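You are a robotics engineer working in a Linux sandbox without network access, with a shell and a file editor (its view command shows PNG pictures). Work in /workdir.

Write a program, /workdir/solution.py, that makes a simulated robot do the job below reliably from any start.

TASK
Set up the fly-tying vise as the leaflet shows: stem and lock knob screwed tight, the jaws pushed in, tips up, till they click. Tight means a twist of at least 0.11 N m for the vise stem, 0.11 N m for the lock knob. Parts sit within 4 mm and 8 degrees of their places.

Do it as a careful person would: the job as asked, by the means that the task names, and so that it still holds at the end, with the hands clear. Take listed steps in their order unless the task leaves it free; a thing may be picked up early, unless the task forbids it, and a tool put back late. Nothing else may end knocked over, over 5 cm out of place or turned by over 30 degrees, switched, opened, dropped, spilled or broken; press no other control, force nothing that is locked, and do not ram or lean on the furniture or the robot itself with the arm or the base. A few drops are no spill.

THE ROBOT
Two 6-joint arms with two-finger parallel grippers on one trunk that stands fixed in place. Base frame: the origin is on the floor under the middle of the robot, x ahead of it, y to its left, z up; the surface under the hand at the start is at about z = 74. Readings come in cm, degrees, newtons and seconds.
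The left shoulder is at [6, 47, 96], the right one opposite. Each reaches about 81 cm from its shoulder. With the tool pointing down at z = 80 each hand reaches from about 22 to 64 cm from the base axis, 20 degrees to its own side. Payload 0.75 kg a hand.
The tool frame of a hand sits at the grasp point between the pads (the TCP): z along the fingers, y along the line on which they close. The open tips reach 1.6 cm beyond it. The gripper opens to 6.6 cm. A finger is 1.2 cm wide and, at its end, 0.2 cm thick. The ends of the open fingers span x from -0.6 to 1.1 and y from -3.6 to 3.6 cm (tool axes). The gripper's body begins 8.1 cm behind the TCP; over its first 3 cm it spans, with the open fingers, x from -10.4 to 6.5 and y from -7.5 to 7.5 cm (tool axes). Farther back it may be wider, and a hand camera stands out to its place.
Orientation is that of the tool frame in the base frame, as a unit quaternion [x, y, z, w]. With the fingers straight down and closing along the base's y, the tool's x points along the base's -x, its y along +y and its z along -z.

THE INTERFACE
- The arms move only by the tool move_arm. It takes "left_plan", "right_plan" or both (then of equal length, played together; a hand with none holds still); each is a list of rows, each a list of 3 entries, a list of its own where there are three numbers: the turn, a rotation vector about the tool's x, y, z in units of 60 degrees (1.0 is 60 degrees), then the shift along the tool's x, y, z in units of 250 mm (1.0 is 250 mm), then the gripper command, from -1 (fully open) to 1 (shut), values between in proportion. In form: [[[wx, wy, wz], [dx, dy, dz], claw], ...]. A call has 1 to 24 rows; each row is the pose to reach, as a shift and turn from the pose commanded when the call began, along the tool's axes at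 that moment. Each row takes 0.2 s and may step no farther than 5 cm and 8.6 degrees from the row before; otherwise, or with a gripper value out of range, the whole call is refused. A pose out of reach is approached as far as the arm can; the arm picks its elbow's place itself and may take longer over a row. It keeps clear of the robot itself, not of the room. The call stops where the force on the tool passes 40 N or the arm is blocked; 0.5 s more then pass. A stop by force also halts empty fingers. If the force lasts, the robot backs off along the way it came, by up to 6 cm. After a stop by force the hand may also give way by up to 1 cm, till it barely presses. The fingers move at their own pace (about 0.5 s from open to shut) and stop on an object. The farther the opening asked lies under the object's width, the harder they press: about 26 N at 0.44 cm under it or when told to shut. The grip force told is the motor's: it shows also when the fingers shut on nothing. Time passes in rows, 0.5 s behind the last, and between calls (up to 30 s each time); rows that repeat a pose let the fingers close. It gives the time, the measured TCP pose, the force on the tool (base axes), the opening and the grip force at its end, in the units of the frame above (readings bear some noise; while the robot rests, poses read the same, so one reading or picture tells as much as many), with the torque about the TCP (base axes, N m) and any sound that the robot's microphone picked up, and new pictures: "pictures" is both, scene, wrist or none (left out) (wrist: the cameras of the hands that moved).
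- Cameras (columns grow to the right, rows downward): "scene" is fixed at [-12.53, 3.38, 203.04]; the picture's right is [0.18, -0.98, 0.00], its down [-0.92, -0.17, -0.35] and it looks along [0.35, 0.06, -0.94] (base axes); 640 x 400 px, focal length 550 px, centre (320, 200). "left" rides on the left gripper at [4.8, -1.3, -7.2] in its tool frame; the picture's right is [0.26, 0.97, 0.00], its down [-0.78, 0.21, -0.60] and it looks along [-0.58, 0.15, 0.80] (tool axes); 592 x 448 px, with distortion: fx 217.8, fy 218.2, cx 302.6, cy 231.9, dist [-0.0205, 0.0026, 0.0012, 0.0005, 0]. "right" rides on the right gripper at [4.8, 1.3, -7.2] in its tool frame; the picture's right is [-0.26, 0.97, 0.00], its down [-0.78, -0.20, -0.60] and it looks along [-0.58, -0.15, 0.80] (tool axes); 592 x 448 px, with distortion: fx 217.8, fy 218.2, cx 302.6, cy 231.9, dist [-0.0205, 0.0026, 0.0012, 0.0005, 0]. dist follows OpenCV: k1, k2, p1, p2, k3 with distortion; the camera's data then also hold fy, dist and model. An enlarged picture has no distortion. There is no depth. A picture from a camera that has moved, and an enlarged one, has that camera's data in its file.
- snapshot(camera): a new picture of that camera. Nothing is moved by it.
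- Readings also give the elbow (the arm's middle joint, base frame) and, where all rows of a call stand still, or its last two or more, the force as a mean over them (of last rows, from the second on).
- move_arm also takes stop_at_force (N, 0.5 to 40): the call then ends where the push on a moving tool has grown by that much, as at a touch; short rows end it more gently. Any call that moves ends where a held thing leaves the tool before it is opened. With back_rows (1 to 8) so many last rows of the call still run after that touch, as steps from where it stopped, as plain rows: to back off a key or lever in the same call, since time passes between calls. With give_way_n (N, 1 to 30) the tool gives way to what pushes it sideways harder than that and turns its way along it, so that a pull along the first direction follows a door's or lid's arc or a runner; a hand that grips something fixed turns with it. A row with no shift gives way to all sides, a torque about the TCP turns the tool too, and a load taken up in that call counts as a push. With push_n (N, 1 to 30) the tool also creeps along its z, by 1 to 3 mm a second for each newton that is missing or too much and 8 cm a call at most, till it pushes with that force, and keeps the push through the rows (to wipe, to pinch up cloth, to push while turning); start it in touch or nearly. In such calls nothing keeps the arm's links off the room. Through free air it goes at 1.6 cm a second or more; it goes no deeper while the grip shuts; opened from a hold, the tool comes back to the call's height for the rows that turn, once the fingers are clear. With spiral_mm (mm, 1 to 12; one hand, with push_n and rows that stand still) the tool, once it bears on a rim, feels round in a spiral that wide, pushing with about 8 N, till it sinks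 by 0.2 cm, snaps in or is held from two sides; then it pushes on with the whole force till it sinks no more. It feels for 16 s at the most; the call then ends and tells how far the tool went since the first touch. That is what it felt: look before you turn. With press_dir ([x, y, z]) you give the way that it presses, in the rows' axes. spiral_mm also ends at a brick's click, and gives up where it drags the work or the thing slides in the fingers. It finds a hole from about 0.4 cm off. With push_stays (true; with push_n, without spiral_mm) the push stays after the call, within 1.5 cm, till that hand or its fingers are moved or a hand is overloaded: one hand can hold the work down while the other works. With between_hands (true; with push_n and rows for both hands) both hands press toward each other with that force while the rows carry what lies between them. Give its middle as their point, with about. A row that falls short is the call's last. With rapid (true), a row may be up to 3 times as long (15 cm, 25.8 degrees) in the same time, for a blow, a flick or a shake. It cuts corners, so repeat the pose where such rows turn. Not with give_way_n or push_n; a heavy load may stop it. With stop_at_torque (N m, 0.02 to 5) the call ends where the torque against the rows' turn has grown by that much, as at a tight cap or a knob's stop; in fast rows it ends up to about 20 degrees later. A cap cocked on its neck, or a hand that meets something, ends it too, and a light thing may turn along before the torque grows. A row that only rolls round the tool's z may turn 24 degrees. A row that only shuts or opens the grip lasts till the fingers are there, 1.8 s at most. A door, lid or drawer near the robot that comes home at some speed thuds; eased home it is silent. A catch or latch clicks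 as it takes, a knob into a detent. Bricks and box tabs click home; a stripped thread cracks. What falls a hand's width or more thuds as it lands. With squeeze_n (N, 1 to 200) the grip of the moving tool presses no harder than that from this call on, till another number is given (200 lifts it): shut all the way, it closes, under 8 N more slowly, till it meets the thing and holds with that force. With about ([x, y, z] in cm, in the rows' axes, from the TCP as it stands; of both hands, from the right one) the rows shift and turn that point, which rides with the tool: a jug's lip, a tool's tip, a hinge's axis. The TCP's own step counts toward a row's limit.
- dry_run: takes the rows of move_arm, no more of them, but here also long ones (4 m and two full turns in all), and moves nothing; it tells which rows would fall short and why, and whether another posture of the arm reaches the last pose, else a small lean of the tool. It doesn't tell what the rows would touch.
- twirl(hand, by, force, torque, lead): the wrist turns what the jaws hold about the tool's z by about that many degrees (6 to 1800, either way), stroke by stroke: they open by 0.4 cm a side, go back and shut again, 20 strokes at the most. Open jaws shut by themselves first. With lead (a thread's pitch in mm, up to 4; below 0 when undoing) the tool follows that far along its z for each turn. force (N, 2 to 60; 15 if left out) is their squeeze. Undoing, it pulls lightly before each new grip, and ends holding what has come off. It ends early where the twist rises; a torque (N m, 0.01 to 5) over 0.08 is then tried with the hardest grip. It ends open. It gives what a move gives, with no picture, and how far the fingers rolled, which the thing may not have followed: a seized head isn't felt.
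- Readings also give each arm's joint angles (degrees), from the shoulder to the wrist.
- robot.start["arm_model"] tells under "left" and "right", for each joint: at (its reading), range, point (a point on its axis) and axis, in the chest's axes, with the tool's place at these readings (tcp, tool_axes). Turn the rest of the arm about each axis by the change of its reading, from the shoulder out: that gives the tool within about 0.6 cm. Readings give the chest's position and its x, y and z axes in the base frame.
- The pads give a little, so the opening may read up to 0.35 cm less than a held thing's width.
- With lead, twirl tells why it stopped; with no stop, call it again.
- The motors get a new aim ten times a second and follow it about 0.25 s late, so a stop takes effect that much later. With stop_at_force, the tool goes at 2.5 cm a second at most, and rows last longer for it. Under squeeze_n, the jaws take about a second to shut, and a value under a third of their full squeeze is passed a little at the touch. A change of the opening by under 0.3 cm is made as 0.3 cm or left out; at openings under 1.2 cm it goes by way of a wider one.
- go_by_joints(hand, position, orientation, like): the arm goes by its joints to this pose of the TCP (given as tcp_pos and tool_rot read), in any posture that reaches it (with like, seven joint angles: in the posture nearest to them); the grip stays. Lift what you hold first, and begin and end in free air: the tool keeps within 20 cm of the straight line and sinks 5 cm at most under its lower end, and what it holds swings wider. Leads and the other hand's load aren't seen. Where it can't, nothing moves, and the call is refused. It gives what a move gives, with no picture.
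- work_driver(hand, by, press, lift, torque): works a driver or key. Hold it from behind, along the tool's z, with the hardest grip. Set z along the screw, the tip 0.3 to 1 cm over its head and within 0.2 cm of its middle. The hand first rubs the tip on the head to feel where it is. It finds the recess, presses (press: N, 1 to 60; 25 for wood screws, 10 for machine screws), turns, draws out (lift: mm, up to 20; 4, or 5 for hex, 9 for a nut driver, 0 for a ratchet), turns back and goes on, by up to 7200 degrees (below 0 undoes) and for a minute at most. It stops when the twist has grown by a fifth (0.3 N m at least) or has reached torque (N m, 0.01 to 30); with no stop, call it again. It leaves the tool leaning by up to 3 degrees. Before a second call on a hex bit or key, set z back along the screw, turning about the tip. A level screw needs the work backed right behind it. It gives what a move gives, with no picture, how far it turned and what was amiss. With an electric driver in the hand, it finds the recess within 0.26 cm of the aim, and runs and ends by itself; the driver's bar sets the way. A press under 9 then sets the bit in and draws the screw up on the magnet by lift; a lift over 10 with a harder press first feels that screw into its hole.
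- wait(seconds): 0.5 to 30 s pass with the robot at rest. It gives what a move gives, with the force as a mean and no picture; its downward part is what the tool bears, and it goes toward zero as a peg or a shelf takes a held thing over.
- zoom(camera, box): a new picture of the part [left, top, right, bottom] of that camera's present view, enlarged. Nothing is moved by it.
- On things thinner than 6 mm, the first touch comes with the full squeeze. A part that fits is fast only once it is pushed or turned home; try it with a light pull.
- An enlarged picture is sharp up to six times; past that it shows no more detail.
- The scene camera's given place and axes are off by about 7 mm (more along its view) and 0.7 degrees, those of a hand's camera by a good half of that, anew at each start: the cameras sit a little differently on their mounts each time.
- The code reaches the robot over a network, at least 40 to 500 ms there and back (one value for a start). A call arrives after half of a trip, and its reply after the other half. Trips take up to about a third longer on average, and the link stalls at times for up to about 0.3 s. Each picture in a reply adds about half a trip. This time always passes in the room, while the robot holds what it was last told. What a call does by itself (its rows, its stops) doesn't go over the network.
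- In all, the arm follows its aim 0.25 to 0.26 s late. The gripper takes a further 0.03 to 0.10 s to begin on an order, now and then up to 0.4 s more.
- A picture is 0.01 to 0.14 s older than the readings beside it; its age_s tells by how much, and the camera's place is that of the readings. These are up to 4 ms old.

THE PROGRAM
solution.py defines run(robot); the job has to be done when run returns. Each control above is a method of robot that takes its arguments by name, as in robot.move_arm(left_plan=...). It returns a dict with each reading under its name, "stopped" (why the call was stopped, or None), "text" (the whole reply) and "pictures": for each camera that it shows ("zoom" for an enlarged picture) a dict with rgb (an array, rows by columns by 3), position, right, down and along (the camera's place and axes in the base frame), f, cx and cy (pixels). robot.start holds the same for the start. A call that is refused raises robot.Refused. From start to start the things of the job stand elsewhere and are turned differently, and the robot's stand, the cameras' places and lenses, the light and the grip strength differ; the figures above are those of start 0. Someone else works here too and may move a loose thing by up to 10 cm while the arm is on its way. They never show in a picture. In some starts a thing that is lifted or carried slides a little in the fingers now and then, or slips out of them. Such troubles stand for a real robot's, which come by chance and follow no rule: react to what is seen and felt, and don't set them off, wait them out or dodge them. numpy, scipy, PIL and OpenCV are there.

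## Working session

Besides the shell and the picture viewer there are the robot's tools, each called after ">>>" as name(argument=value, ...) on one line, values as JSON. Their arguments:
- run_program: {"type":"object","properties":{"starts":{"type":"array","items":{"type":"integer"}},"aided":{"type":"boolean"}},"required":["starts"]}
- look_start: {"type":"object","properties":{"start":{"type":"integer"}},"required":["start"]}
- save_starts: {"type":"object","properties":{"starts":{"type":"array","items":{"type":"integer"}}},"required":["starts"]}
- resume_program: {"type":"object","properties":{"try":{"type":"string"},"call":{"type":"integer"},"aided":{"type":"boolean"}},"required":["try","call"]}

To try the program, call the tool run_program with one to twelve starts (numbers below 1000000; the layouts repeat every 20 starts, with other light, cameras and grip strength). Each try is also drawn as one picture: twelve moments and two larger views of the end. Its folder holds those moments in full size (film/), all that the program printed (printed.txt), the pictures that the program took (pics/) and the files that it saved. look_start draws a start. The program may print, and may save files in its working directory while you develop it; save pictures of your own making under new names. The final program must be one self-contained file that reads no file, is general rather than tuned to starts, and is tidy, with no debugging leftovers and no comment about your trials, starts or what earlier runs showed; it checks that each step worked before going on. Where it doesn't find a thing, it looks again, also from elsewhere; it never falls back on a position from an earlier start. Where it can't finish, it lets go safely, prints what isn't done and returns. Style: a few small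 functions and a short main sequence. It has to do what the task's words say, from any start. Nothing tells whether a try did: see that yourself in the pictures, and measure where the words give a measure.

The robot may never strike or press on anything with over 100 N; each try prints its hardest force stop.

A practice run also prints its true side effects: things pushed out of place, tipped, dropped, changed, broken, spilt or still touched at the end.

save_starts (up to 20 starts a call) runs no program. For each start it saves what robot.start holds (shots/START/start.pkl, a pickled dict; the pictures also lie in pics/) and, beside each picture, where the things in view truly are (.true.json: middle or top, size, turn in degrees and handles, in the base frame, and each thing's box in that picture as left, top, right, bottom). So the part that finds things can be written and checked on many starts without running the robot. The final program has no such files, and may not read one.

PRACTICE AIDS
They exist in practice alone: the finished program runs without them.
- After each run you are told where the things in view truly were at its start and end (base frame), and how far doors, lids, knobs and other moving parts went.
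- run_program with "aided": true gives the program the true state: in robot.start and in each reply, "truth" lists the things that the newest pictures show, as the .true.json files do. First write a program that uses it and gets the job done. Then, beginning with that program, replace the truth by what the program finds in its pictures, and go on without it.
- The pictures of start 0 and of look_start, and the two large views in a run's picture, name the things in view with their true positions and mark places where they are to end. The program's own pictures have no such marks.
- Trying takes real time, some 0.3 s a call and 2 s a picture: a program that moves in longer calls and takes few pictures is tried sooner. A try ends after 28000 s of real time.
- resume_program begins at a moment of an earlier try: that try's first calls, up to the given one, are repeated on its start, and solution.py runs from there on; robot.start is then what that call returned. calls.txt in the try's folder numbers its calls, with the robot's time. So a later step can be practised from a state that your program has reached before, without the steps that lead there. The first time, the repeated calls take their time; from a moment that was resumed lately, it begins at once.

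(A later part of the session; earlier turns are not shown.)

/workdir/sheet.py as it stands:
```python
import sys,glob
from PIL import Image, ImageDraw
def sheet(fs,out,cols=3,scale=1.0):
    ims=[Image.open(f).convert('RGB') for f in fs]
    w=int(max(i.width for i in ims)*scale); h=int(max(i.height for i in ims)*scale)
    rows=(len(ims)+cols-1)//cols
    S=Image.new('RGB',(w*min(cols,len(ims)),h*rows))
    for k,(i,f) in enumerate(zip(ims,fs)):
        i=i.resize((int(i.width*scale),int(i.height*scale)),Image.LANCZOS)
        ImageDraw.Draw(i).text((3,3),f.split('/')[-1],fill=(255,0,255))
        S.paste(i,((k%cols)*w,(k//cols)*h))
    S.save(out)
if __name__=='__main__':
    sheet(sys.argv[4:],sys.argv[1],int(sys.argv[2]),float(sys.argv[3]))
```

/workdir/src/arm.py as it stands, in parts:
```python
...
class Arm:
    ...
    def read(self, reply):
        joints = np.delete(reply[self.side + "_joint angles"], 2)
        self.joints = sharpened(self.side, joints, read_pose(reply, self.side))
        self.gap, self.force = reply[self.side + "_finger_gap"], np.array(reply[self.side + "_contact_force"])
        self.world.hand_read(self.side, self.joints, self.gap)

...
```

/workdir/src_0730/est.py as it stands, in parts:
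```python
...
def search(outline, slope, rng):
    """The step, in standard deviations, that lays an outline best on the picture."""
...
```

```bash
cd /workdir; cat src/shapes.py; sed -n 1,83p src/world.py
```

```text
# ---------------------------------------------------------------- the things and the hands

TABLE_HEIGHT, BOARD, PLATE = 74.0, 0.8, 1.65
UPRIGHT, UPSIDE_DOWN, LYING, ON_SIDE = np.eye(4), turn(X, 180), turn(Y, 90), [turn(X, 90), turn(X, -90)]


def tube(radius, bore, height, paint):
    return Solid(drum(radius, 0, height, 0.05), paint, False).mark(circle(bore, height), Z).mark(circle(bore, 0), -Z)


def part_shapes():
    """Parts that go on the stem have its axis as their z and point along x. The first solid is the one looked for."""
    level = shift(z=1.1) @ LYING
    return {
        "table": [Solid(block((18, 110), (-70, 90), (-5, 0))), Solid(block((-20, 19), (-70, 70), (0, 10)))],
        "pedestal": [Solid(block((-3.5, 11.5), (-5.5, 5.5), (0.04, PLATE), 0.32), "green", False),
                     Solid(drum(1.4, 1.45, 2.8, 0.15), "steel").mark(circle(0.53, 2.8), Z)],
        "stem board": [Solid(block((-9, 9), (-8, 8), (0, 0.73)), "brown"),
                       Solid(drum(1.37, 0.73, 2) + [5, 4, 0], "brown")],
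        "jaws board": [Solid(block((-10.5, 10.5), (-9.5, 9.5), (0, 0.73)), "brown")],
        "leaflet": [Solid(mirrored([(0, 21, 0.6), (0.4, 21, 0), (14.9, 21, 26.5), (15.3, 21, 26.3)]), "white", False)],
        "stem": [Solid(drum(0.6, 2.8, 14.6), "steel"), Solid(drum(1.08, 1, 2.8, 0.08), "steel", False).mark(circle(1, 2.8), Z),
                 Solid(np.vstack([circle(0.27, 0), drum(0.38, 0.25, 1)]), "steel", False), Solid(drum(0.28, 16.6, 17.6, 0.07), "steel", False),
                 Solid(np.vstack([square(0.4, 14.6), square(0.4, 16.5), square(0.3, 16.6)]), "steel")],
        "dish": [Solid(drum(3.2, 0, 1.36, x=5.4), "white").mark(circle(2.9, 1.36, 5.4), Z),
                 tube(1.1, 0.63, 2, "white"), Solid(block((1, 2.2), (-0.6, 0.6), (0, 0.9)), "white")],
        "sleeve": [tube(0.9, 0.72, 6.5, "brass")],
        "cradle": [tube(1.09, 0.72, 2, "black"), Solid(rod((1.1, 0, 1.1), (12.6, 0, 1.1), 0.17), "steel", False),
                   *[Solid(rod((13, 0, 3.7), end, 0.18), "steel", False)
                     for end in ((13, 0, 1.5), (13, 1, 4.65), (13, -1, 4.65))]],
        "head": [Solid(block((1.17, 3.58), (-1.08, 1.08), (0.02, 2.18)), "blue").mark(apply(level, square(0.43, 3.58)), X),
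                 Solid(block((-1.17, 1.17), (-1.17, 1.17), (0, 2.2)), "blue")
                 .mark(square(0.44, 2.2), Z).mark(square(0.44, 0), -Z),
                 Solid(apply(level, drum(0.8, -2.4, -1, 0.08)), "brass", False),
                 Solid(rod((-2.95, -0.2, 1.1), (-2.95, -3.4, 1.1), 0.22), "steel", False),
                 Solid(rod((-3.1, -3.4, 1.1), (-4.3, -3.4, 1.1), 0.42), "black", False)],
        "knob": [Solid(drum(1.18, 0.52, 1.5, 0.09), "brass", False).mark(circle(1.09, 1.5), Z).mark(circle(0.38, 1.5), Z),
                 Solid(drum(0.79, 0, 0.56, 0.04), "brass").mark(circle(0.38, 0), -Z)],
        "jaws": [Solid(block((2, 5.82), (-0.76, 0.76), (-0.77, 0.77), 0.08), "black", False),
                 Solid(apply(LYING, np.vstack([square(0.29, 0), square(0.4, 0.14), square(0.4, 2)])), "steel"),
                 Solid(mirrored([(2.75, 0.3, 0.77), (5.3, 0.3, 0.77), (2.75, 0.3, 1.15), (5.3, 0.3, 1.3)]), "brass"),
                 Solid(mirrored([(5.82, 0.6, -0.6), (5.82, 0.6, 0.72), (7.3, 0.45, 0.3), (9.2, 0.13, 1.73),
                                 (9.2, 0.13, 2.02)]), "steel", False)]}


SHAPES = part_shapes()
CORNERS = {name: np.vstack([solid.points for solid in solids]) for name, solids in SHAPES.items()}
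# Lying down, the stem mirrors the ceiling in the middle and its surroundings at the sides.
WHITE_STEM = [Solid(solid.points * [slim, slim, 1], "white", False)
              for solid, slim in zip(SHAPES["stem"], (0.78, 0.86, 0.9, 1, 1))]
SIZES = {name: norm(np.ptp(corners, axis=0)) for name, corners in CORNERS.items()}
HAND_BODY = [Solid(block((-2.7, 3.3), (-7.6, 7.6), (-11.5, -8))), Solid(block((-3, 3), (-3.5, 3.5), (-24, -11.5))),
             Solid(mirrored([(-10.6, 2.4, -9.8), (-10, 2.4, -14.6), (-6, 2.4, -8.7), (-2.7, 2.4, -11), (-2.7, 2.4, -14)])),
             Solid(mirrored([(3.3, 2.3, -7.4), (3.3, 2.3, -9), (5.6, 2.3, -9.2), (6.7, 2.3, -7.9), (5.6, 2.3, -6.9)]))]
FOREARM_BODY = [Solid(drum(3.5, -2, 32))]


@functools.lru_cache(200)
def fingers(gap):
    tip = [(x, y, 1.6) for x in (-0.2, 0.8) for y in (0.03, 0.2)]
    root = [(-2.25, 0.58, -4.5), (-2.25, 2.6, -4.5), (2.15, 0.58, -4.5), (2.15, 2.6, -4.5)]
    pieces = (np.array(tip + root), "black"), (block((-2.7, 3.1), (0.55, 3.3), (-8.2, -4), 0.5), None)
    return [Solid((points + [0, gap / 2, 0]) * [1, s, 1], paint, False) for points, paint in pieces for s in (1, -1)]


@functools.lru_cache(200)
def hand_cloud(gap):
    return cloud(fingers(gap) + HAND_BODY)


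HAND_CORNERS = np.unique(np.vstack([solid.points for solid in fingers(3) + HAND_BODY]) * [1, 0, 1], axis=0)
# ---------------------------------------------------------------- what the robot believes

def doubt(cm, degrees, cm_z=None, degrees_z=None):
    """Standard deviations for a twist."""
    return np.r_[cm, cm, cm if cm_z is None else cm_z,
                 np.radians([degrees, degrees, degrees if degrees_z is None else degrees_z])]


# How a thing may move unnoticed, by what it is in touch with.
STRAYS = {"table": doubt(0.35, 0, 0, 4), "pedestal": doubt(0.03, 0.4, 0.4, 6), "place": doubt(0.02, 0.3, 0.02, 4),
          "hand": np.array([0.2, 0.05, 0.2, 0.02, 0.1, 0.02])}


class Belief:
    """A Kalman filter over named poses and parameter vectors."""

    def __init__(self):
        self.value, self.span, self.cov = {}, {}, np.zeros((0, 0))

    def reset(self, name, value, spread):
        """Gives an entry a new value with these standard deviations, unrelated to all other entries."""
        if name not in self.span:
            self.span[name] = slice(len(self.cov), len(self.cov) + len(spread))
            self.cov = np.pad(self.cov, (0, len(spread)))
        self.value[name] = value
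        self.cov[self.span[name]] = self.cov[:, self.span[name]] = 0
        self.loosen(name, spread)

    def loosen(self, name, spread, pivot=None, own_axes=False):
        """Adds doubt to an entry; a pose may have turned about a pivot in its parent's frame."""
        root = np.kron(np.eye(2), self.value[name][:3, :3]) * spread if own_axes else np.diag(spread)
        if pivot is not None:
            root[:3, 3:] = np.cross(root[3:, 3:], self.value[name][:3, 3] - pivot).T
        self.cov[self.span[name], self.span[name]] += root @ root.T

    def moved(self, step):
        return {name: nudge(v, step[self.span[name]]) if v.ndim == 2 else v + step[self.span[name]]
                for name, v in self.value.items()}

    def slope(self, pose_of, names):
        """How the twist of a pose worked out from the named entries changes with all entries."""
        now, slope = pose_of(self.value), np.zeros((6, len(self.cov)))
        for name in names:
            v, span = self.value[name], self.span[name]
            for k, step in enumerate(np.eye(span.stop - span.start) * 1e-4):
                changed = {**self.value, name: nudge(v, step) if v.ndim == 2 else v + step}
                slope[:, span.start + k] = offset(now, pose_of(changed)) / 1e-4
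        return slope

    def root(self):
        powers, ways = np.linalg.eigh(self.cov)
        return ways * np.sqrt(np.maximum(powers, 0))

    def fork(self):
        twin = copy.copy(self)
        twin.__dict__ = {key: copy.copy(item) for key, item in self.__dict__.items()}
        return twin


class World(Belief):
    """The poses of all things and the errors of both arms, kept up to date from pictures."""

    def __init__(self):
        super().__init__()
        self.parent, self.joints, self.shapes = {"table": None}, {}, dict(SHAPES)
        self.placed, self.fastened, self.turned = set(), set(), {"stem": 0, "knob": 0}
        self.reset("table", shift(z=TABLE_HEIGHT), doubt(0, 0, 0.2))

    def add_hand(self, side, mount):
        self.reset(side, np.zeros(6), np.zeros(6))
        self.reset(side + " errors", np.zeros(12), [1.5, 2.0, 2.0, 3.5, 2.5, 3.0, 0, 0.5, 0.7, 2.0, 2.0, 0])
        self.reset(side + " camera", mount, doubt(0.3, 0.45))
        self.parent[side + " camera"] = side

    def hand_read(self, side, joints, gap):
        """Takes a new reading; what the error model misses is allowed to change with the distance moved."""
        keep = np.exp(-np.abs(joints - self.joints.get(side, np.inf)).max() / 25)
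        self.value[side] = self.value[side] * keep
        self.cov[self.span[side]] *= keep
        self.cov[:, self.span[side]] *= keep
        self.loosen(side, doubt(0.2, 0.4) * np.sqrt(1 - keep ** 2))
        self.joints[side], self.shapes[side] = joints, fingers(round(gap, 2)) + HAND_BODY[:3]
```

```bash
cd /workdir; sed -n 96,260p src/world.py; ls runs/046_start120/ | tail -32 | tr '\n' ' '
```

```text
    def pose(self, name, value=None):
        value = value or self.value
        if name in self.joints:
            joints = self.joints[name]
            return nudge(hand_pose(name, joints + self.joint_errors(name, joints, value)), value[name])
        return self.pose(self.parent[name], value) @ value[name] if self.parent[name] else value[name]

    def chain(self, name):
        """The entries that a pose depends on."""
        if name in self.joints:
            return {name, name + " errors"}
        return {name} | (self.chain(self.parent[name]) if self.parent[name] else set())

    def put(self, name, pose, spread, parent="table", pivot=None):
        """Says where a thing is (base frame), how well that is known, and what it moves with from now on."""
        back = inv(self.pose(parent))
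        self.reset(name, back @ pose, np.zeros(6))
        self.loosen(name, spread, None if pivot is None else apply(back, pivot))
        self.parent[name] = parent

    def attach(self, name, parent, source=None):
        """Lets a thing, or a new copy of the source's pose, move with another from now on."""
        if source:
            self.reset(name, np.eye(4), np.zeros(6))
        shared = np.eye(len(self.cov))
        self.value[name], shared[self.span[name]] = self.relative(source or name, parent)
        self.parent[name], self.cov = parent, shared @ self.cov @ shared.T

    def things(self):
        return [name for name in self.shapes if self.knows(name)]

    def knows(self, name):
        return name in (None, *self.joints) or name in self.parent and self.knows(self.parent[name])

    def riders(self, name):
        """The things that move with this one."""
        return [other for other in self.things() if other != name and name in self.chain(other)]

    def obstacles(self, ignored):
        forearms = {side + " forearm": (forearm(side, joints + self.joint_errors(side, joints)), FOREARM_BODY)
                    for side, joints in self.joints.items() if side not in ignored}
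        return {name: (self.pose(name), self.shapes[name]) for name in self.things() if name not in ignored} | forearms

    def height_at(self, spots):
        """The height of what a thing would rest on at a spot, or at each of some."""
        tops = [top * (SHAPES[name][0].gap(apply(inv(self.pose(name)), spots) * [1, 1, 0] + 0.4 * Z) < 0)
                for name, top in (("stem board", BOARD), ("jaws board", BOARD), ("pedestal", PLATE)) if name in self.parent]
        return self.pose("table")[2, 3] + functools.reduce(np.maximum, tops, np.zeros(np.shape(spots)[:-1]))

    def scene(self, picture, value=None):
        """All things as that camera sees them."""
        eye, lying = inv(self.pose(picture.eye, value)), self.knows("stem") and abs(self.pose("stem")[2, 2]) < 0.4
        shapes = self.shapes | {"stem": WHITE_STEM} if lying else self.shapes
        return {name: (eye @ self.pose(name, value), shapes[name]) for name in self.things()} | picture.hands

    def keep(self, picture, name):
        """Lets a picture be used after the hands have moved on."""
        picture.hands = {side: seen for side, seen in self.scene(picture).items() if side in self.joints}
        self.attach(name, "table", picture.eye)
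        picture.eye = name

    def outline(self, picture, name, value=None):
        scene = self.scene(picture, value)
        return Outline(picture, *scene[name], scene.values(), 250)

    def relative(self, name, parent):
        """The pose of one thing in another's frame, and how it changes with all entries."""
        def pose_of(value):
            return inv(self.pose(parent, value)) @ self.pose(name, value)
        return pose_of(self.value), self.slope(pose_of, self.chain(name) | self.chain(parent))

    def tie(self, picture, name):
        """A thing put where a picture shows it shares that camera's errors along the table."""
        slopes = (self.outline(picture, name).slopes() @ self.relative(name, picture.eye)[1]).reshape(-1, len(self.cov))
        own, shared = self.span[name].start + np.array([0, 1, 5]), np.eye(len(self.cov))
        shared[own] = 2 * shared[own] - np.linalg.lstsq(slopes[:, own], slopes, rcond=None)[0]
        self.cov = shared @ self.cov @ shared.T

    def fit(self, picture, name, worst=0.45):
        """Fits a thing to a picture just taken, and learns from it if it fits. Gives the misfit, None if out of view."""
        outline, root = self.outline(picture, name), self.root()
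        if len(outline.points) < 15:
            return None
        slope = self.relative(name, picture.eye)[1] @ root
        steps = search(outline.thinned(120), slope, np.random.default_rng(0))
        for reach in (7, 4, 3):
            outline = self.outline(picture, name, self.moved(root @ steps))
            if len(outline.points) < 15:
                return None
            step, left = refine(outline, slope, steps, reach)
            steps = steps + step
        misfit = outline.misfit(outline.pixels + outline.slopes() @ slope @ step, 1.5) + 0.004 * steps @ steps
        if misfit < worst:
            self.value, self.cov = self.moved(root @ steps), root @ left @ root.T
        return misfit

    def track(self, picture, name, fitted=()):
        """Like fit, but also tries whether the thing has slipped or been pushed. Tells whether it fitted.

        If that has shifted the camera, the things fitted to the picture before are fitted again."""
        parent, trials = "place" if name in self.placed else self.parent[name], []
        for stray in 0, 1, 3:
            trial = self.fork()
            trial.loosen(name, stray * STRAYS.get(parent, STRAYS["hand"]), np.zeros(3) if parent in HANDED else None)
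            trial.loosen(picture.side, stray * doubt(0.25, 0.4) * (parent != picture.side))
            misfit = trial.fit(picture, name)
            if misfit is not None and misfit < 0.45:
                trials.append((misfit + 0.06 * stray, stray, trial))
                if misfit < 0.12 + 0.2 * stray:
                    break
        _, stray, best = min(trials, default=(0, 0, self))
        self.__dict__ = best.__dict__
        for other in fitted:
            if stray and self.parent[other] != picture.side:
                self.fit(picture, other)
        return bool(trials)
ck_head_2.pkl ck_head_4.pkl ck_head_5.pkl ck_head_in.pkl ck_knob_1.pkl ck_knob_10.pkl ck_knob_12.pkl ck_knob_14.pkl ck_knob_16.pkl ck_knob_18.pkl ck_knob_2.pkl ck_knob_4.pkl ck_knob_6.pkl ck_knob_8.pkl ck_sleeve_1.pkl ck_sleeve_3.pkl ck_sleeve_5.pkl ck_sleeve_6.pkl ck_sleeve_7.pkl ck_sleeve_in.pkl ck_stem_1.pkl ck_stem_2.pkl ck_stem_3.pkl ck_stem_4.pkl ck_stem_in.pkl film film.png log.txt pics printed.txt rec.pkl solution.py 
```

```bash
cd /workdir; grep "look right knob\|look left knob" runs/046_start120/log.txt | cut -c1-200; ls runs/046_start120/ | grep "knob.jpg" | tr '\n' ' '; cd runs/046_start120; python3 ../../sheet.py ../../s1.jpg 3 0.6 $(ls L3[4-9]*knob.jpg L4*knob.jpg | head -9)
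```

```text
[316 571s] look right knob knob 0.24 0.21 moved [-0.11  0.05 -0.41 -0.8   0.67  0.24]
[318 573s] look right knob knob 0.23 0.21 moved [ 0.16  0.   -0.04 -0.17  0.31 -0.1 ]
[322 577s] look right knob knob 0.29 0.29 moved [ 0.2   0.01 -0.   -0.27  0.13 -0.26]
[346 642s] look right knob knob 0.71 0.74 0.66 moved [ 0.16  0.   -0.03 -0.1   0.13 -0.11]
[357 661s] look right knob knob 0.44 0.47 0.41 moved [-0.05  0.11  0.03 -0.71 -0.5   0.79]
[359 663s] look right knob knob 0.52 0.49 0.48 moved [ 0.13  0.03  0.04  0.06  0.09 -0.07]
[373 684s] look right knob knob 0.53 0.50 0.48 moved [ 0.06  0.03 -0.   -0.    0.06 -0.02]
[384 700s] look right knob knob 0.70 0.63 0.62 |stem board 0.56 moved [-0.03 -0.19  0.05  0.17  0.08 -0.11]
[396 721s] look right knob knob 0.72 0.69 0.66 moved [ 0.12  0.06 -0.03 -0.12  0.11 -0.05]
[407 736s] look right knob knob 0.70 0.65 0.57 moved [-0.1   0.06  0.03 -0.05 -0.04  0.04]
[419 755s] look right knob knob 0.33 0.35 0.34 moved [-0.02  0.04  0.19  2.2   8.27  1.88]
L316_r_knob.jpg L318_r_knob.jpg L322_r_knob.jpg L346_r_knob.jpg L357_r_knob.jpg L359_r_knob.jpg L373_r_knob.jpg L384_r_knob.jpg L396_r_knob.jpg L407_r_knob.jpg L419_r_knob.jpg 
```

View /workdir/s1.jpg

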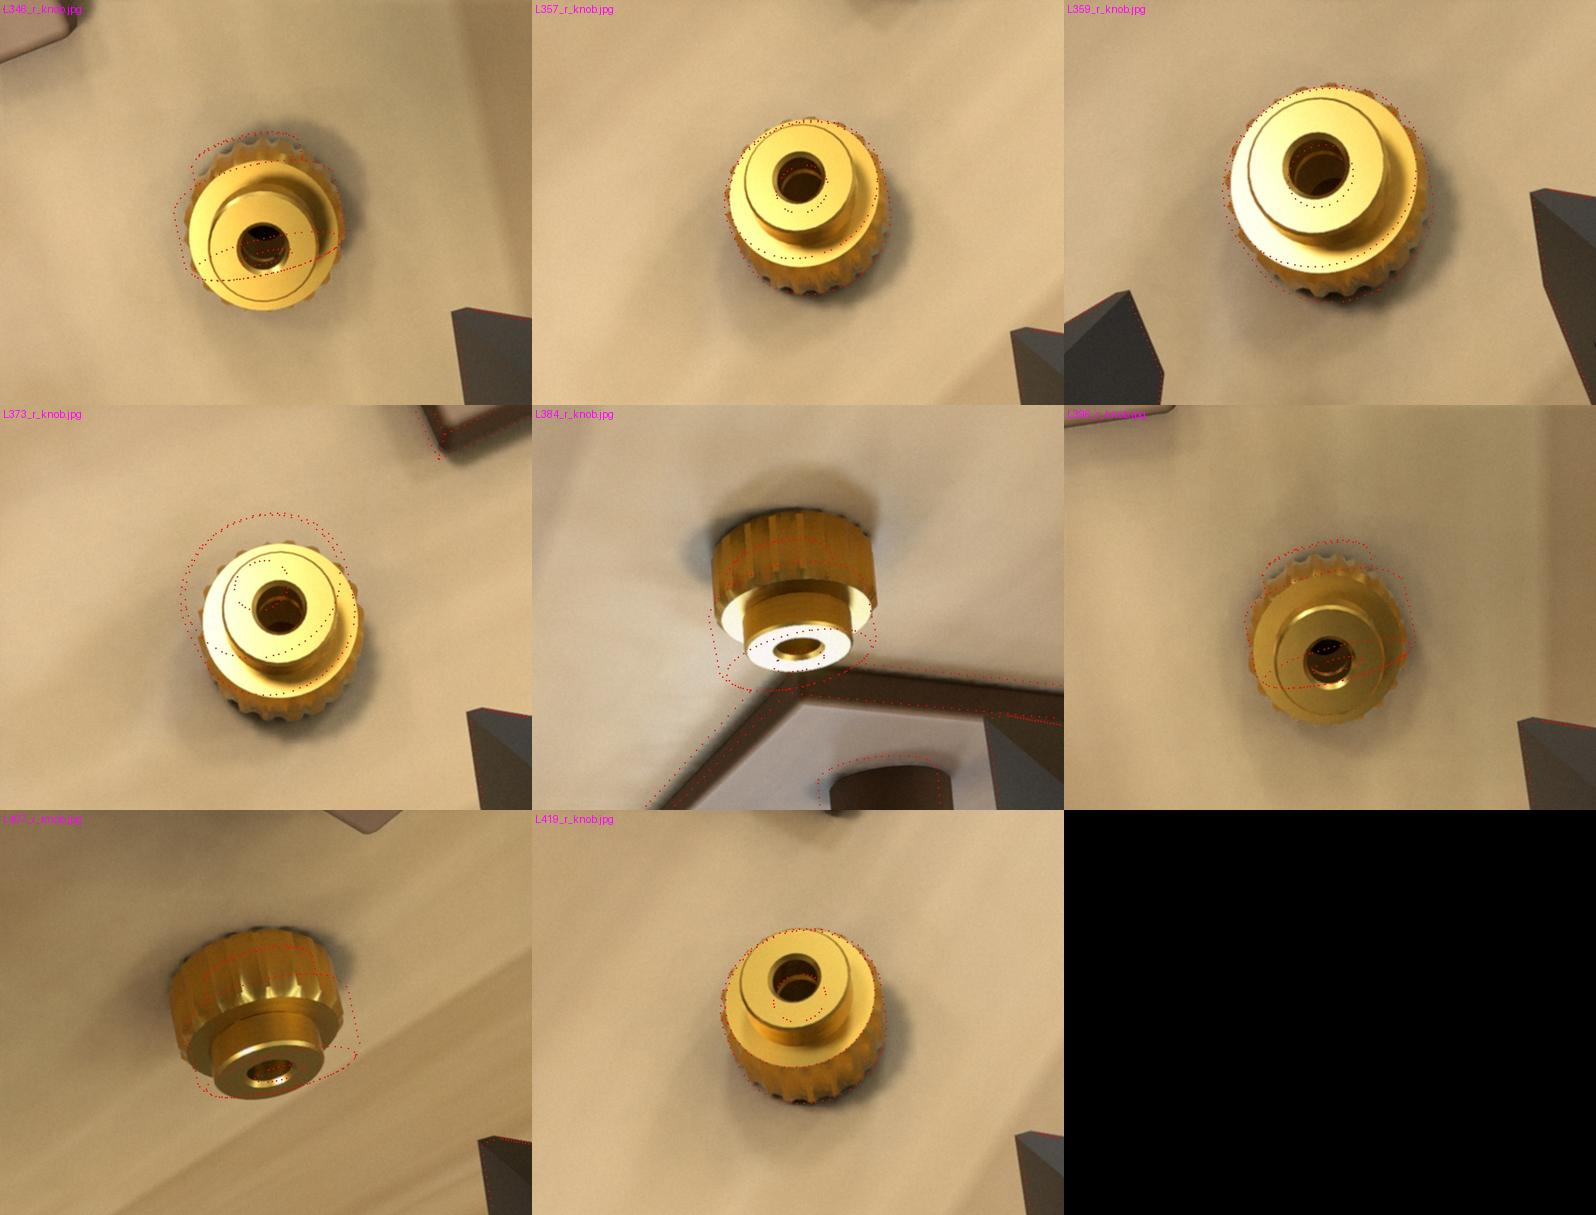

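```bash
cd /workdir; for f in runs/04[0-6]_start*/log.txt; do python3 - "$f" <<'E'
import sys,re
L=open(sys.argv[1]).read().split('\n'); part=None
for i,l in enumerate(L):
    m=re.search(r'\] (plan|grip) (\w+)',l)
    if m: part=m.group(2)
    if 'TROUBLE' in l and ('left the tool' in l or 'slipped out' in l):
        nxt=[x for x in L[i:i+25] if 'discover '+str(part) in x]
        t=re.search(r"\{'\w+': \((.*)\)\}",nxt[0]).group(1) if nxt and re.search(r"\{'\w+': \((.*)\)\}",nxt[0]) else ''
        prev=[x for x in L[max(0,i-8):i] if 'look' in x or 'grip' in x][-1:]
        print(sys.argv[1][5:17],part,l[:12],'row' in l and re.search(r'row \d+',l).group(0),'prev',prev and prev[0][:26],'->',t)
E
done
```

```text
042_start44/ sleeve [180 280s] T row 5 prev [179 278s] look right slee -> [35.6, -4.6, 74.9], 129.0, 90
042_start53/ stem [30 50s] TRO row 4 prev [29 47s] look right stem s -> [35.3, -11.4, 75.5], 62.0, 93
043_start55/ stem [131 216s] T row 4 prev [] -> [24.3, -28.9, 74.8], -155.0, 92
044_start105 cradle [224 457s] T row 5 prev [223 454s] look left cradl -> [42.0, 36.4, 76.9], -75.0, 4
044_start105 head [275 575s] T row 3 prev [274 573s] grip head 2.34  -> [40.8, -6.4, 75.9], 88.0, 90
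044_start107 dish [137 223s] T row 5 prev [136 221s] look left dish  -> [37.1, 44.6, 75.8], 19.0, 0
044_start116 cradle [217 436s] T row 1 prev [216 433s] look left cradl -> [55.1, 47.0, 76.1], -79.0, 4
044_start116 head [271 542s] T row 1 prev [270 540s] look left head  -> [40.8, -7.2, 75.9], 92.0, 90
044_start118 sleeve [191 362s] T row 1 prev [190 360s] look right slee -> [50.5, -11.8, 78.0], 4.0, 0
044_start119 head [226 364s] T row 3 prev [225 362s] look left head  -> [42.3, -2.7, 75.9], 67.0, 90
044_start119 head [251 407s] T row 1 prev [250 405s] look left head  -> [42.1, -3.1, 75.9], 71.0, 90
046_start137 stem [51 102s] TR False prev [38 78s] look left stem st -> [35.4, 24.0, 105.3], -138.0, 21
046_start137 stem [121 238s] T row 6 prev [] -> [43.7, 37.2, 77.5], -62.0, 71
046_start138 cradle [249 472s] T row 6 prev [248 468s] look left cradl -> [41.4, 16.5, 75.5], 116.0, 90
046_start138 head [316 658s] T row 14 prev [315 653s] look right head -> [47.5, -8.6, 75.2], -151.0, 90
```

```bash
cd /workdir; for s in 138; do echo == $s; grep -v "look \|CHECKPOINT\| turn \|peck\|backed\|guide\| lay \|discover jaws" runs/046_start$s/log.txt | sed -n '/laid cradle/,$p' | cut -c1-250; done; for s in 137; do echo == $s; grep -v "CHECKPOINT\| turn \|peck\|backed\|guide\| lay \|discover jaws" runs/046_start$s/log.txt | sed -n '12,60p' | cut -c1-250; done
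```

```text
== 138
[304 629s] laid cradle [-0.03  0.01 -0.02 -0.74  2.32  0.31]  TRUE ped (41.5 2.6 75.4; -179.0) cradle [ 4.22 -4.4  15.3 ] yaw 133 tilt 2
[304 629s] plan head right 1.27 [-0.52  0.    1.53] tilt -50
[313 652s] grip head 2.35 [-0.8  -0.09  1.32]
[316 658s]    stop at {'left': [9.9, -24.9, 0.0, 110.5, 0.2, 84.5, 10.1], 'right': [34.5, 22.8, 0.0, 99.7, 47.4, 52.2, 9.8]} {'left': [0.6, -1.3, -0.4], 'right': [0.0, 0.2, -1.6]}
[316 658s]    ! move_arm stopped in row 14 (right hand): the held thing left the tool; the commanded pose is now the measured one ['heard: thud', 'stopped in row 14 (right hand): the held thing left the tool; the commanded pose is now the measured on
[316 658s] TROUBLE the right arm was stopped: stopped in row 14 (right hand): the held thing left the tool; the commanded pose is now the measured one
[324 668s] discover head [0.52, 0.2, -0.12, -0.08, -0.05, -0.03, -0.25, -0.31, -0.25, -0.25] ('table', array([  49.11,   -7.02,   75.78,  -96.85, -151.58,    1.57])) {'head': ([47.5, -8.6, 75.2], -151.0, 90)}
[324 668s] TROUBLE there is no way to take the head
[332 696s] discover head [0.59, 0.28, 0.11, 0.04, 0.27, 0.05, -0.34, -0.34, -0.33, -0.34] ('table', array([  48.96,   -7.11,   75.96,  -96.76, -151.62,    1.42])) {'head': ([47.5, -8.6, 75.2], -151.0, 90)}
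[332 696s] TROUBLE there is no way to take the head
[340 726s] discover head [0.57, 0.24, 0.31, 0.06, -0.01, -0.02, -0.35, -0.35, -0.33, -0.34] ('table', array([  48.96,   -7.13,   75.94,  -96.71, -151.63,    1.25])) {'head': ([47.5, -8.6, 75.2], -151.0, 90)}
[340 726s] TROUBLE there is no way to take the head
[348 756s] discover head [0.54, 0.23, -0.02, 0.08, 0.27, -0.03, -0.36, -0.36, -0.35, -0.33] ('table', array([  48.94,   -7.16,   75.93,  -96.19, -151.45,    0.81])) {'head': ([47.5, -8.6, 75.2], -151.0, 90)}
[348 756s] TROUBLE there is no way to take the head
[356 786s] discover head [0.58, 0.25, 0.06, -0.02, 0.27, 0.24, -0.35, -0.33, -0.33, -0.34] ('table', array([  48.94,   -7.17,   75.92,  -96.41, -151.42,    1.65])) {'head': ([47.5, -8.6, 75.2], -151.0, 90)}
[356 786s] TROUBLE there is no way to take the head
[364 814s] discover head [0.62, 0.27, 0.06, 0.24, 0.02, 0.27, -0.33, -0.33, -0.33, -0.34] ('table', array([  48.93,   -7.19,   75.97,  -96.45, -151.61,    0.95])) {'head': ([47.5, -8.6, 75.2], -151.0, 90)}
[364 814s] plan head right 11.37 [-0.45  0.    0.2 ] tilt 150
[372 849s] grip head 2.35 [ 0.35 -0.12  0.07]
[374 850s] aside head [ 33.11  -9.54  76.23  68.89 166.31   0.  ]
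[375 854s] TROUBLE the right arm has run into something
[384 862s] TROUBLE the head lies badly in the hand
[388 866s] aside head [ 33.11 -12.54  76.2   68.89 166.31   0.  ]
[389 883s] TROUBLE the right arm has run into something
[399 892s] aside head [ 33.11 -12.54  76.2   68.89 166.31   0.  ]
[400 908s] END  TRUE ped (41.5 2.2 76.4; -179.0) stem [ 0.07 -1.83 11.4 ] yaw -89 tilt 12 dish [ 3.78 -1.1   6.4 ] yaw 176 tilt 12 sleeve [ 0.07 -1.63 10.6 ] yaw 14 tilt 12 cradle [-1.06 -9.31 17.4 ] yaw 80 tilt 17 head [ -3.99 -16.26   6.2 ] yaw 26 
== 137
[20 51s] square [(0.45, -4), (0.56, 41), (0.52, -34), (0.24, -5), (0.21, -4), (0.24, -3), (0.31, -2)] {'stem': ([42.7, -8.4, 83.8], -93.0, 0)}
[20 51s] plan stem left 0.90 [ 0.12 -0.12  6.61] tilt 34
[24 60s] look left stem stem 0.26 0.25 |stem board 0.02 |knob 0.08 moved [-0.1   0.08 -0.02  0.54  0.15 -0.41]
[26 63s] look left stem stem 0.31 0.33 0.33 |stem board 0.02 |knob 0.03 moved [ 0.02 -0.06  0.04 -0.04 -0.13 -0.03]
[28 66s] grip stem 1.08 [ 4.04 -0.01  5.22]
[30 68s] look left stem stem 0.16 0.19 |stem board -0.11 moved [-0.18  0.01  0.07  0.08 -0.81  0.04]
[31 70s] DROP stem [43.79 -7.58 83.75]
[34 75s] TROUBLE dropped
[38 78s] look left stem stem 0.68 0.53 0.51 moved [ 0.  0.  0. -0.  0.  0.]
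[41 82s] discover stem [-0.29, -0.19, -0.23, -0.2, -0.15] ('left', array([ 46.64, -11.47,  90.01, -37.37, -35.78,  -8.27])) {'stem': ([43.3, -6.6, 86.8], -98.0, 3)}
[43 94s] TROUBLE the left arm has run into something
[51 102s] TROUBLE the stem has slipped out
[56 110s] look left pedestal pedestal 0.18 0.19 |stem 0.90 0.97 0.82 moved [-0.05 -0.28 -0.01  0.21  0.06  0.03]
[57 110s] look right pedestal pedestal 0.06 |stem 0.94 0.92 0.90 moved [ 0.16  0.01 -0.04 -0.07  0.04  0.02]
[57 110s] discover stem [-0.5] ('pedestal', array([32.84, 15.48, 76.35, -0.  ,  0.  , -1.2 ])) {'stem': ([35.4, 24.0, 105.3], -138.0, 21)}
[61 120s] look left pedestal pedestal 0.22 0.23 |stem 0.90 0.89 0.82 moved [-0.11 -0.14 -0.14  0.31 -0.11  0.24]
[62 120s] look right pedestal pedestal 0.07 |stem 0.91 0.90 0.89 moved [-0.13  0.32  0.19 -0.36 -0.09 -0.32]
[62 120s] discover stem [-0.5] ('pedestal', array([32.75, 15.56, 76.33, -0.  ,  0.  , -1.24])) {'stem': ([25.6, 31.9, 97.9], -108.0, 6)}
[66 131s] look left pedestal pedestal 0.30 0.30 |stem 0.81 0.76 0.62 moved [-0.21 -0.1   0.14  0.27 -0.07 -0.1 ]
[67 131s] look right pedestal pedestal 0.00 |stem 0.95 0.95 0.88 moved [ 0.1   0.14  0.07 -0.05 -0.12  0.02]
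[67 131s] discover stem [-0.5] ('pedestal', array([32.88, 15.45, 76.34, -0.  ,  0.  , -1.15])) {'stem': ([27.2, 29.0, 104.7], -123.0, 21)}
[75 148s] discover stem board [0.0, 0.0, -0.04, 0.01, 0.07, -0.01] ('table', array([39.16, -3.9 , 74.07, -0.  ,  0.  , 86.25])) {'stem board': ([39.0, -3.1, 75.0], -93.0, 0)}
[75 148s] discover head [-0.07, -0.14, -0.04, -0.05, -0.1, -0.08] ('table', array([ 36.06,  -0.7 ,  76.06, -69.29, -69.29,  69.29])) {'head': ([36.0, 0.2, 75.9], 81.0, 90)}
[75 148s] discover sleeve [0.98, 0.47, 0.46, 0.98] ('table', array([ 46.12,   4.48,  75.29, -74.23,  64.71,  63.6 ])) {'sleeve': ([45.4, 8.5, 75.3], 24.0, 98)}
[75 148s] discover stem [-0.25, -0.25, -0.72] ('table', array([31.15, 15.12, 75.94,  0.  ,  0.  , -0.  ])) {'stem': ([29.1, 41.9, 105.1], -48.0, 7)}
[95 182s] discover cradle [-0.13, 0.04, -0.14, 0.03, -0.05, -0.15] ('table', array([29.83, 42.27, 74.9 ,  2.63,  2.03,  3.25])) {'cradle': ([34.9, 43.8, 76.9], -171.0, 4)}
[95 182s] discover sleeve [1.77, 1.62, -0.49, 1.54, 1.63] ('table', array([ 46.05,  11.23,  74.85,  66.92,  61.96, -72.36])) {'sleeve': ([45.4, 8.5, 75.3], 24.0, 98)}
[95 182s] discover stem [-0.24, -0.25, -0.25, -0.25, -0.25, -0.41, -0.49] ('table', array([33.19, 20.75, 74.28,  0.  ,  0.  , -0.  ])) {'stem': ([29.0, 41.9, 104.5], -49.0, 7)}
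[115 220s] discover stem [-0.24, -0.25, -0.17, 0.0, -0.07, -0.34, -1.02] ('table', array([65.72, 31.44, 74.32,  0.  ,  0.  ,  0.  ])) {'stem': ([29.5, 41.9, 105.0], -49.0, 6)}
[121 238s]    stop at {'left': [18.5, 3.4, 0.0, 95.5, 6.9, 69.8, -24.7], 'right': [9.4, -25.7, 0.0, 111.0, 0.5, 84.6, 9.9]} {'left': [-0.9, 0.4, -0.5], 'right': [0.0, -0.5, -0.1]}
[121 238s]    ! move_arm stopped in row 6 (left hand): the held thing left the tool; the commanded pose is now the measured one ['heard: thud', 'stopped in row 6 (left hand): the held thing left the tool; the commanded pose is now the measured one']
[121 238s] TROUBLE the left arm was stopped: stopped in row 6 (left hand): the held thing left the tool; the commanded pose is now the measured one
[142 263s] discover stem [-0.14, 0.1, -0.04, 0.21, -0.02, 0.03, -0.49] ('table', array([ 44.3 ,  28.06,  75.17, -62.68,  65.64,  67.68])) {'stem': ([43.7, 37.2, 77.5], -62.0, 71)}
[145 277s] look left stem stem 1.16 1.21 1.02 moved [-0.05 -0.11  0.03  0.13 -0.04 -0.  ]
[145 277s] square [(0.45, -18), (1.2, 2), (1.12, 6), (1.14, 15), (1.13, -18), (1.1, -28), (1.08, -15)] {'stem': ([43.7, 37.2, 77.5], -62.0, 71)}
[145 277s] plan stem left 1.15 [-0.56  0.    9.23] tilt 50
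[148 288s] look left stem stem 0.65 0.51 0.50 |jaws board -0.15 |jaws 0.58 |cradle 0.24 moved [-0.06  0.19  0.18 -0.39  0.15  0.04]
[148 288s] TROUBLE the stem is not where it was
[157 303s] discover stem [0.17, 0.03, -0.01, 0.06, 0.17, -0.12, -0.33] ('table', array([ 44.34,  28.12,  75.35, -63.7 ,  69.65,  69.68])) {'stem': ([43.7, 37.2, 77.5], -62.0, 71)}
[160 315s] look left stem stem 1.12 0.93 moved [-0.13 -0.03 -0.05  0.   -0.1   0.15]
[160 315s] square [(0.45, 27), (0.99, 0), (1.15, 3), (1.13, 10), (0.94, 27), (1.09, -14), (1.18, -8)] {'stem': ([43.7, 37.2, 77.5], -62.0, 71)}
[160 315s] plan stem left 1.53 [-0.75  0.    9.39] tilt 50
[163 325s] look left stem stem 0.67 0.69 0.65 |jaws board -0.17 |jaws 0.60 |cradle 0.28 moved [ 0.08  0.07  0.04 -0.17 -0.09  0.26]
[163 325s] TROUBLE the stem is not where it was
[174 343s] discover stem [0.11, 0.08, 0.17, 0.1, -0.06, -0.06, -0.3] ('table', array([ 44.38,  28.18,  75.31, -64.92,  68.09,  67.93])) {'stem': ([43.7, 37.2, 77.5], -62.0, 71)}
[177 356s] look left stem stem 1.06 1.04 1.19 moved [-0.07 -0.09 -0.01  0.08 -0.02  0.17]
[177 356s] square [(0.45, -12), (1.03, 0), (1.12, 2), (1.12, 8), (1.07, -12), (1.0, -15), (1.06, -9)] {'stem': ([43.7, 37.2, 77.5], -62.0, 71)}
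[177 356s] plan stem left 1.53 [-0.75  0.    9.39] tilt 50
[181 368s] look left stem stem 0.68 0.46 0.59 |jaws board -0.16 |jaws 0.59 |cradle 0.35 moved [ 0.24  0.29  0.33 -0.3   0.18  0.15]
```

```bash
cd /workdir; F='look \|CHECKPOINT\| turn \|peck\|backed\|guide\| lay '; echo == 124; grep -v "$F\|discover jaws" runs/046_start124/log.txt | sed -n '/DROP head/,$p' | head -24 | cut -c1-200;  echo == 130; grep -v "$F" runs/046_start130/log.txt | sed -n '/DROP jaws/,$p' | head -8 | cut -c1-230; echo == 121; grep -v "$F\|discover jaws" runs/046_start121/log.txt | sed -n '/DROP head/,$p' | head -8 | cut -c1-230; echo == 129; grep -v "$F\|discover jaws" runs/046_start129/log.txt | sed -n '/DROP cradle/,$p' | head -8 | cut -c1-230
```

```text
== 124
[351 697s] DROP head [35.73  0.32 94.16]
[352 698s]    ! move_arm None ['heard: thud']
[354 701s] TROUBLE dropped
[363 713s] discover head [0.43, 0.11, 0.22, 0.2, 0.14, -0.12, -0.5, -0.5, -0.5, -0.5] ('table', array([ 34.45,  -5.16,  76.23, 170.75,  51.51,   0.83])) {'head': ([32.8, -4.5, 75.1], -138.0, 90)}
[363 713s] plan head right 11.89 [-0.1  0.   0. ] tilt -150
[371 746s] grip head 2.35 [ 0.02 -0.09  0.17]
[373 747s] aside head [ 30.11  -9.54  76.28  68.89 166.31   0.  ]
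[379 759s] plan head right 10.14 [-0.19  0.    0.04] tilt 165
[387 791s] grip head 2.35 [ 0.13 -0.14 -0.03]
[389 792s] aside head [ 29.04 -12.89  76.27   0.   180.01   0.  ]
[395 802s] plan head right 10.07 [-0.19  0.    0.04] tilt 165
[402 827s] grip head 2.35 [ 0.11  0.08 -0.06]
[404 828s] aside head [ 29.04 -12.89  76.27   0.   180.01   0.  ]
[409 835s] plan head right 10.09 [-0.19  0.    0.04] tilt 165
[416 858s] grip head 2.35 [ 0.12  0.07 -0.13]
[418 860s] aside head [ 29.04 -12.89  76.27   0.   180.01   0.  ]
[423 867s] plan head right 10.09 [-0.19  0.    0.04] tilt 165
[430 890s] grip head 2.35 [ 0.19  0.02 -0.06]
[432 892s] aside head [ 29.04 -12.89  76.27   0.   180.01   0.  ]
[438 899s] plan head right 10.06 [-0.19  0.    0.04] tilt 165
[445 923s] grip head 2.35 [ 0.12  0.02 -0.14]
[447 925s] aside head [ 29.04 -12.89  76.27   0.   180.01   0.  ]
[453 932s] plan head right 10.14 [-0.19  0.    0.04] tilt 165
[460 956s] grip head 2.35 [0.1  0.1  0.03]
== 130
[420 841s] DROP jaws [40.65 29.17 93.62]
[421 843s]    ! move_arm None ['heard: thud']
[423 845s] TROUBLE dropped
[432 859s] discover jaws [0.38, 0.04, 0.07, -0.01, -0.01, -0.0, -0.4, -0.31, -0.36] ('table', array([ 48.96,  27.37,  74.75,  65.57, -78.94, -67.98])) {'jaws': ([47.3, 23.0, 75.6], 168.0, 74)}
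[432 859s] TROUBLE there is no way to take the jaws
[442 884s] discover jaws board [0.51, 0.12, 0.04, 0.14, 0.06, 0.09] ('table', array([37.  , 36.38, 73.93, -0.  ,  0.  , 87.06])) {'jaws board': ([36.9, 36.3, 74.9], -94.0, 0)}
[442 884s] discover jaws [0.32, 0.0, -0.07, 0.0, -0.07, 0.0, -0.38, -0.45, -0.42] ('table', array([ 49.02,  27.37,  74.75,  61.63, -79.84, -70.94])) {'jaws': ([47.3, 23.0, 75.6], 168.0, 74)}
[442 884s] TROUBLE there is no way to take the jaws
== 121
[263 458s] DROP head [40.59  6.61 98.16]
[264 458s]    ! move_arm None ['heard: thud']
[266 460s] TROUBLE dropped
[272 467s] discover head [-0.49, -0.49, -0.5, -0.49] ('pedestal', array([ 40.17,  10.2 ,  90.31,  -0.34,   0.1 , 118.78])) {'head': ([37.7, 7.1, 76.1], 10.0, 91)}
[277 478s] discover head [-0.48, -0.48, -0.41, -0.41] ('pedestal', array([ 40.22,  10.33,  93.09,  -0.3 ,  -0.  , 110.26])) {'head': ([37.7, 7.1, 76.1], 10.0, 91)}
[282 490s] discover head [-0.49, -0.49, -0.49, -0.49] ('pedestal', array([  40.22,   10.24,   90.27,   -0.1 ,   -0.18, -100.83])) {'head': ([37.7, 7.1, 76.1], 10.0, 91)}
[290 508s] discover head [-0.14, -0.18, -0.25, -0.24, -0.13, -0.13, -0.45, -0.47, -0.45, -0.48] ('table', array([37.88,  8.04, 75.65,  0.  ,  0.  , 90.01])) {'head': ([37.7, 7.1, 76.1], 10.0, 91)}
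[310 536s] discover head [-0.24, -0.88, -0.18, -0.2, -0.25, -0.25, -0.31, -0.33, -0.38, -0.22] ('table', array([ 38.98,   9.24,  77.86,  46.59, 173.88,   0.  ])) {'head': ([37.7, 7.1, 76.1], 10.0, 91)}
== 129
[223 396s] DROP cradle [ 49.64  13.77 100.03]
[226 400s] TROUBLE dropped
[232 408s] discover cradle [-0.21, -0.24, -0.26, -0.3] ('pedestal', array([ 49.97,  14.01,  88.49,   0.  ,   0.  , -91.49])) {'cradle': ([55.9, 23.2, 78.4], -131.0, 59)}
[237 425s] discover cradle [-0.53, -0.5, -0.56, -0.53] ('pedestal', array([ 50.01,  13.94,  92.71,   0.  ,   0.  , -95.41])) {'cradle': ([55.9, 23.2, 78.4], -131.0, 59)}
[242 446s] discover cradle [-0.23, -0.52, -0.5, -0.54] ('pedestal', array([50.08, 13.9 , 92.71,  0.  , -0.  , 88.49])) {'cradle': ([55.9, 23.2, 78.4], -131.0, 59)}
[250 471s] discover cradle [-0.2, -0.1, -0.1, -0.08, -0.18, -0.24, -0.27, -0.28, -0.29, -0.3] ('table', array([  49.78,   -8.14,   76.  ,  -15.7 , -119.28,  119.28])) {'cradle': ([55.9, 23.2, 78.4], -131.0, 59)}
[270 515s] discover cradle [-0.05, -0.71, -0.2, -0.76, -0.81, -0.1, -1.19, -1.18, -1.21, -1.21] ('table', array([ 24.21,  -3.67,  75.21, -69.29, -69.29,  69.29])) {'cradle': ([55.9, 23.2, 78.4], -131.0, 59)}
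[291 572s] discover cradle [-0.73, -0.61, -0.08, -0.46, -0.68, -0.11, -1.22, -1.35, -1.03, -1.03] ('table', array([ 49.39,  -9.81,  76.03,   0.  , 127.29, 127.29])) {'cradle': ([55.9, 23.2, 78.4], -131.0, 59)}
```

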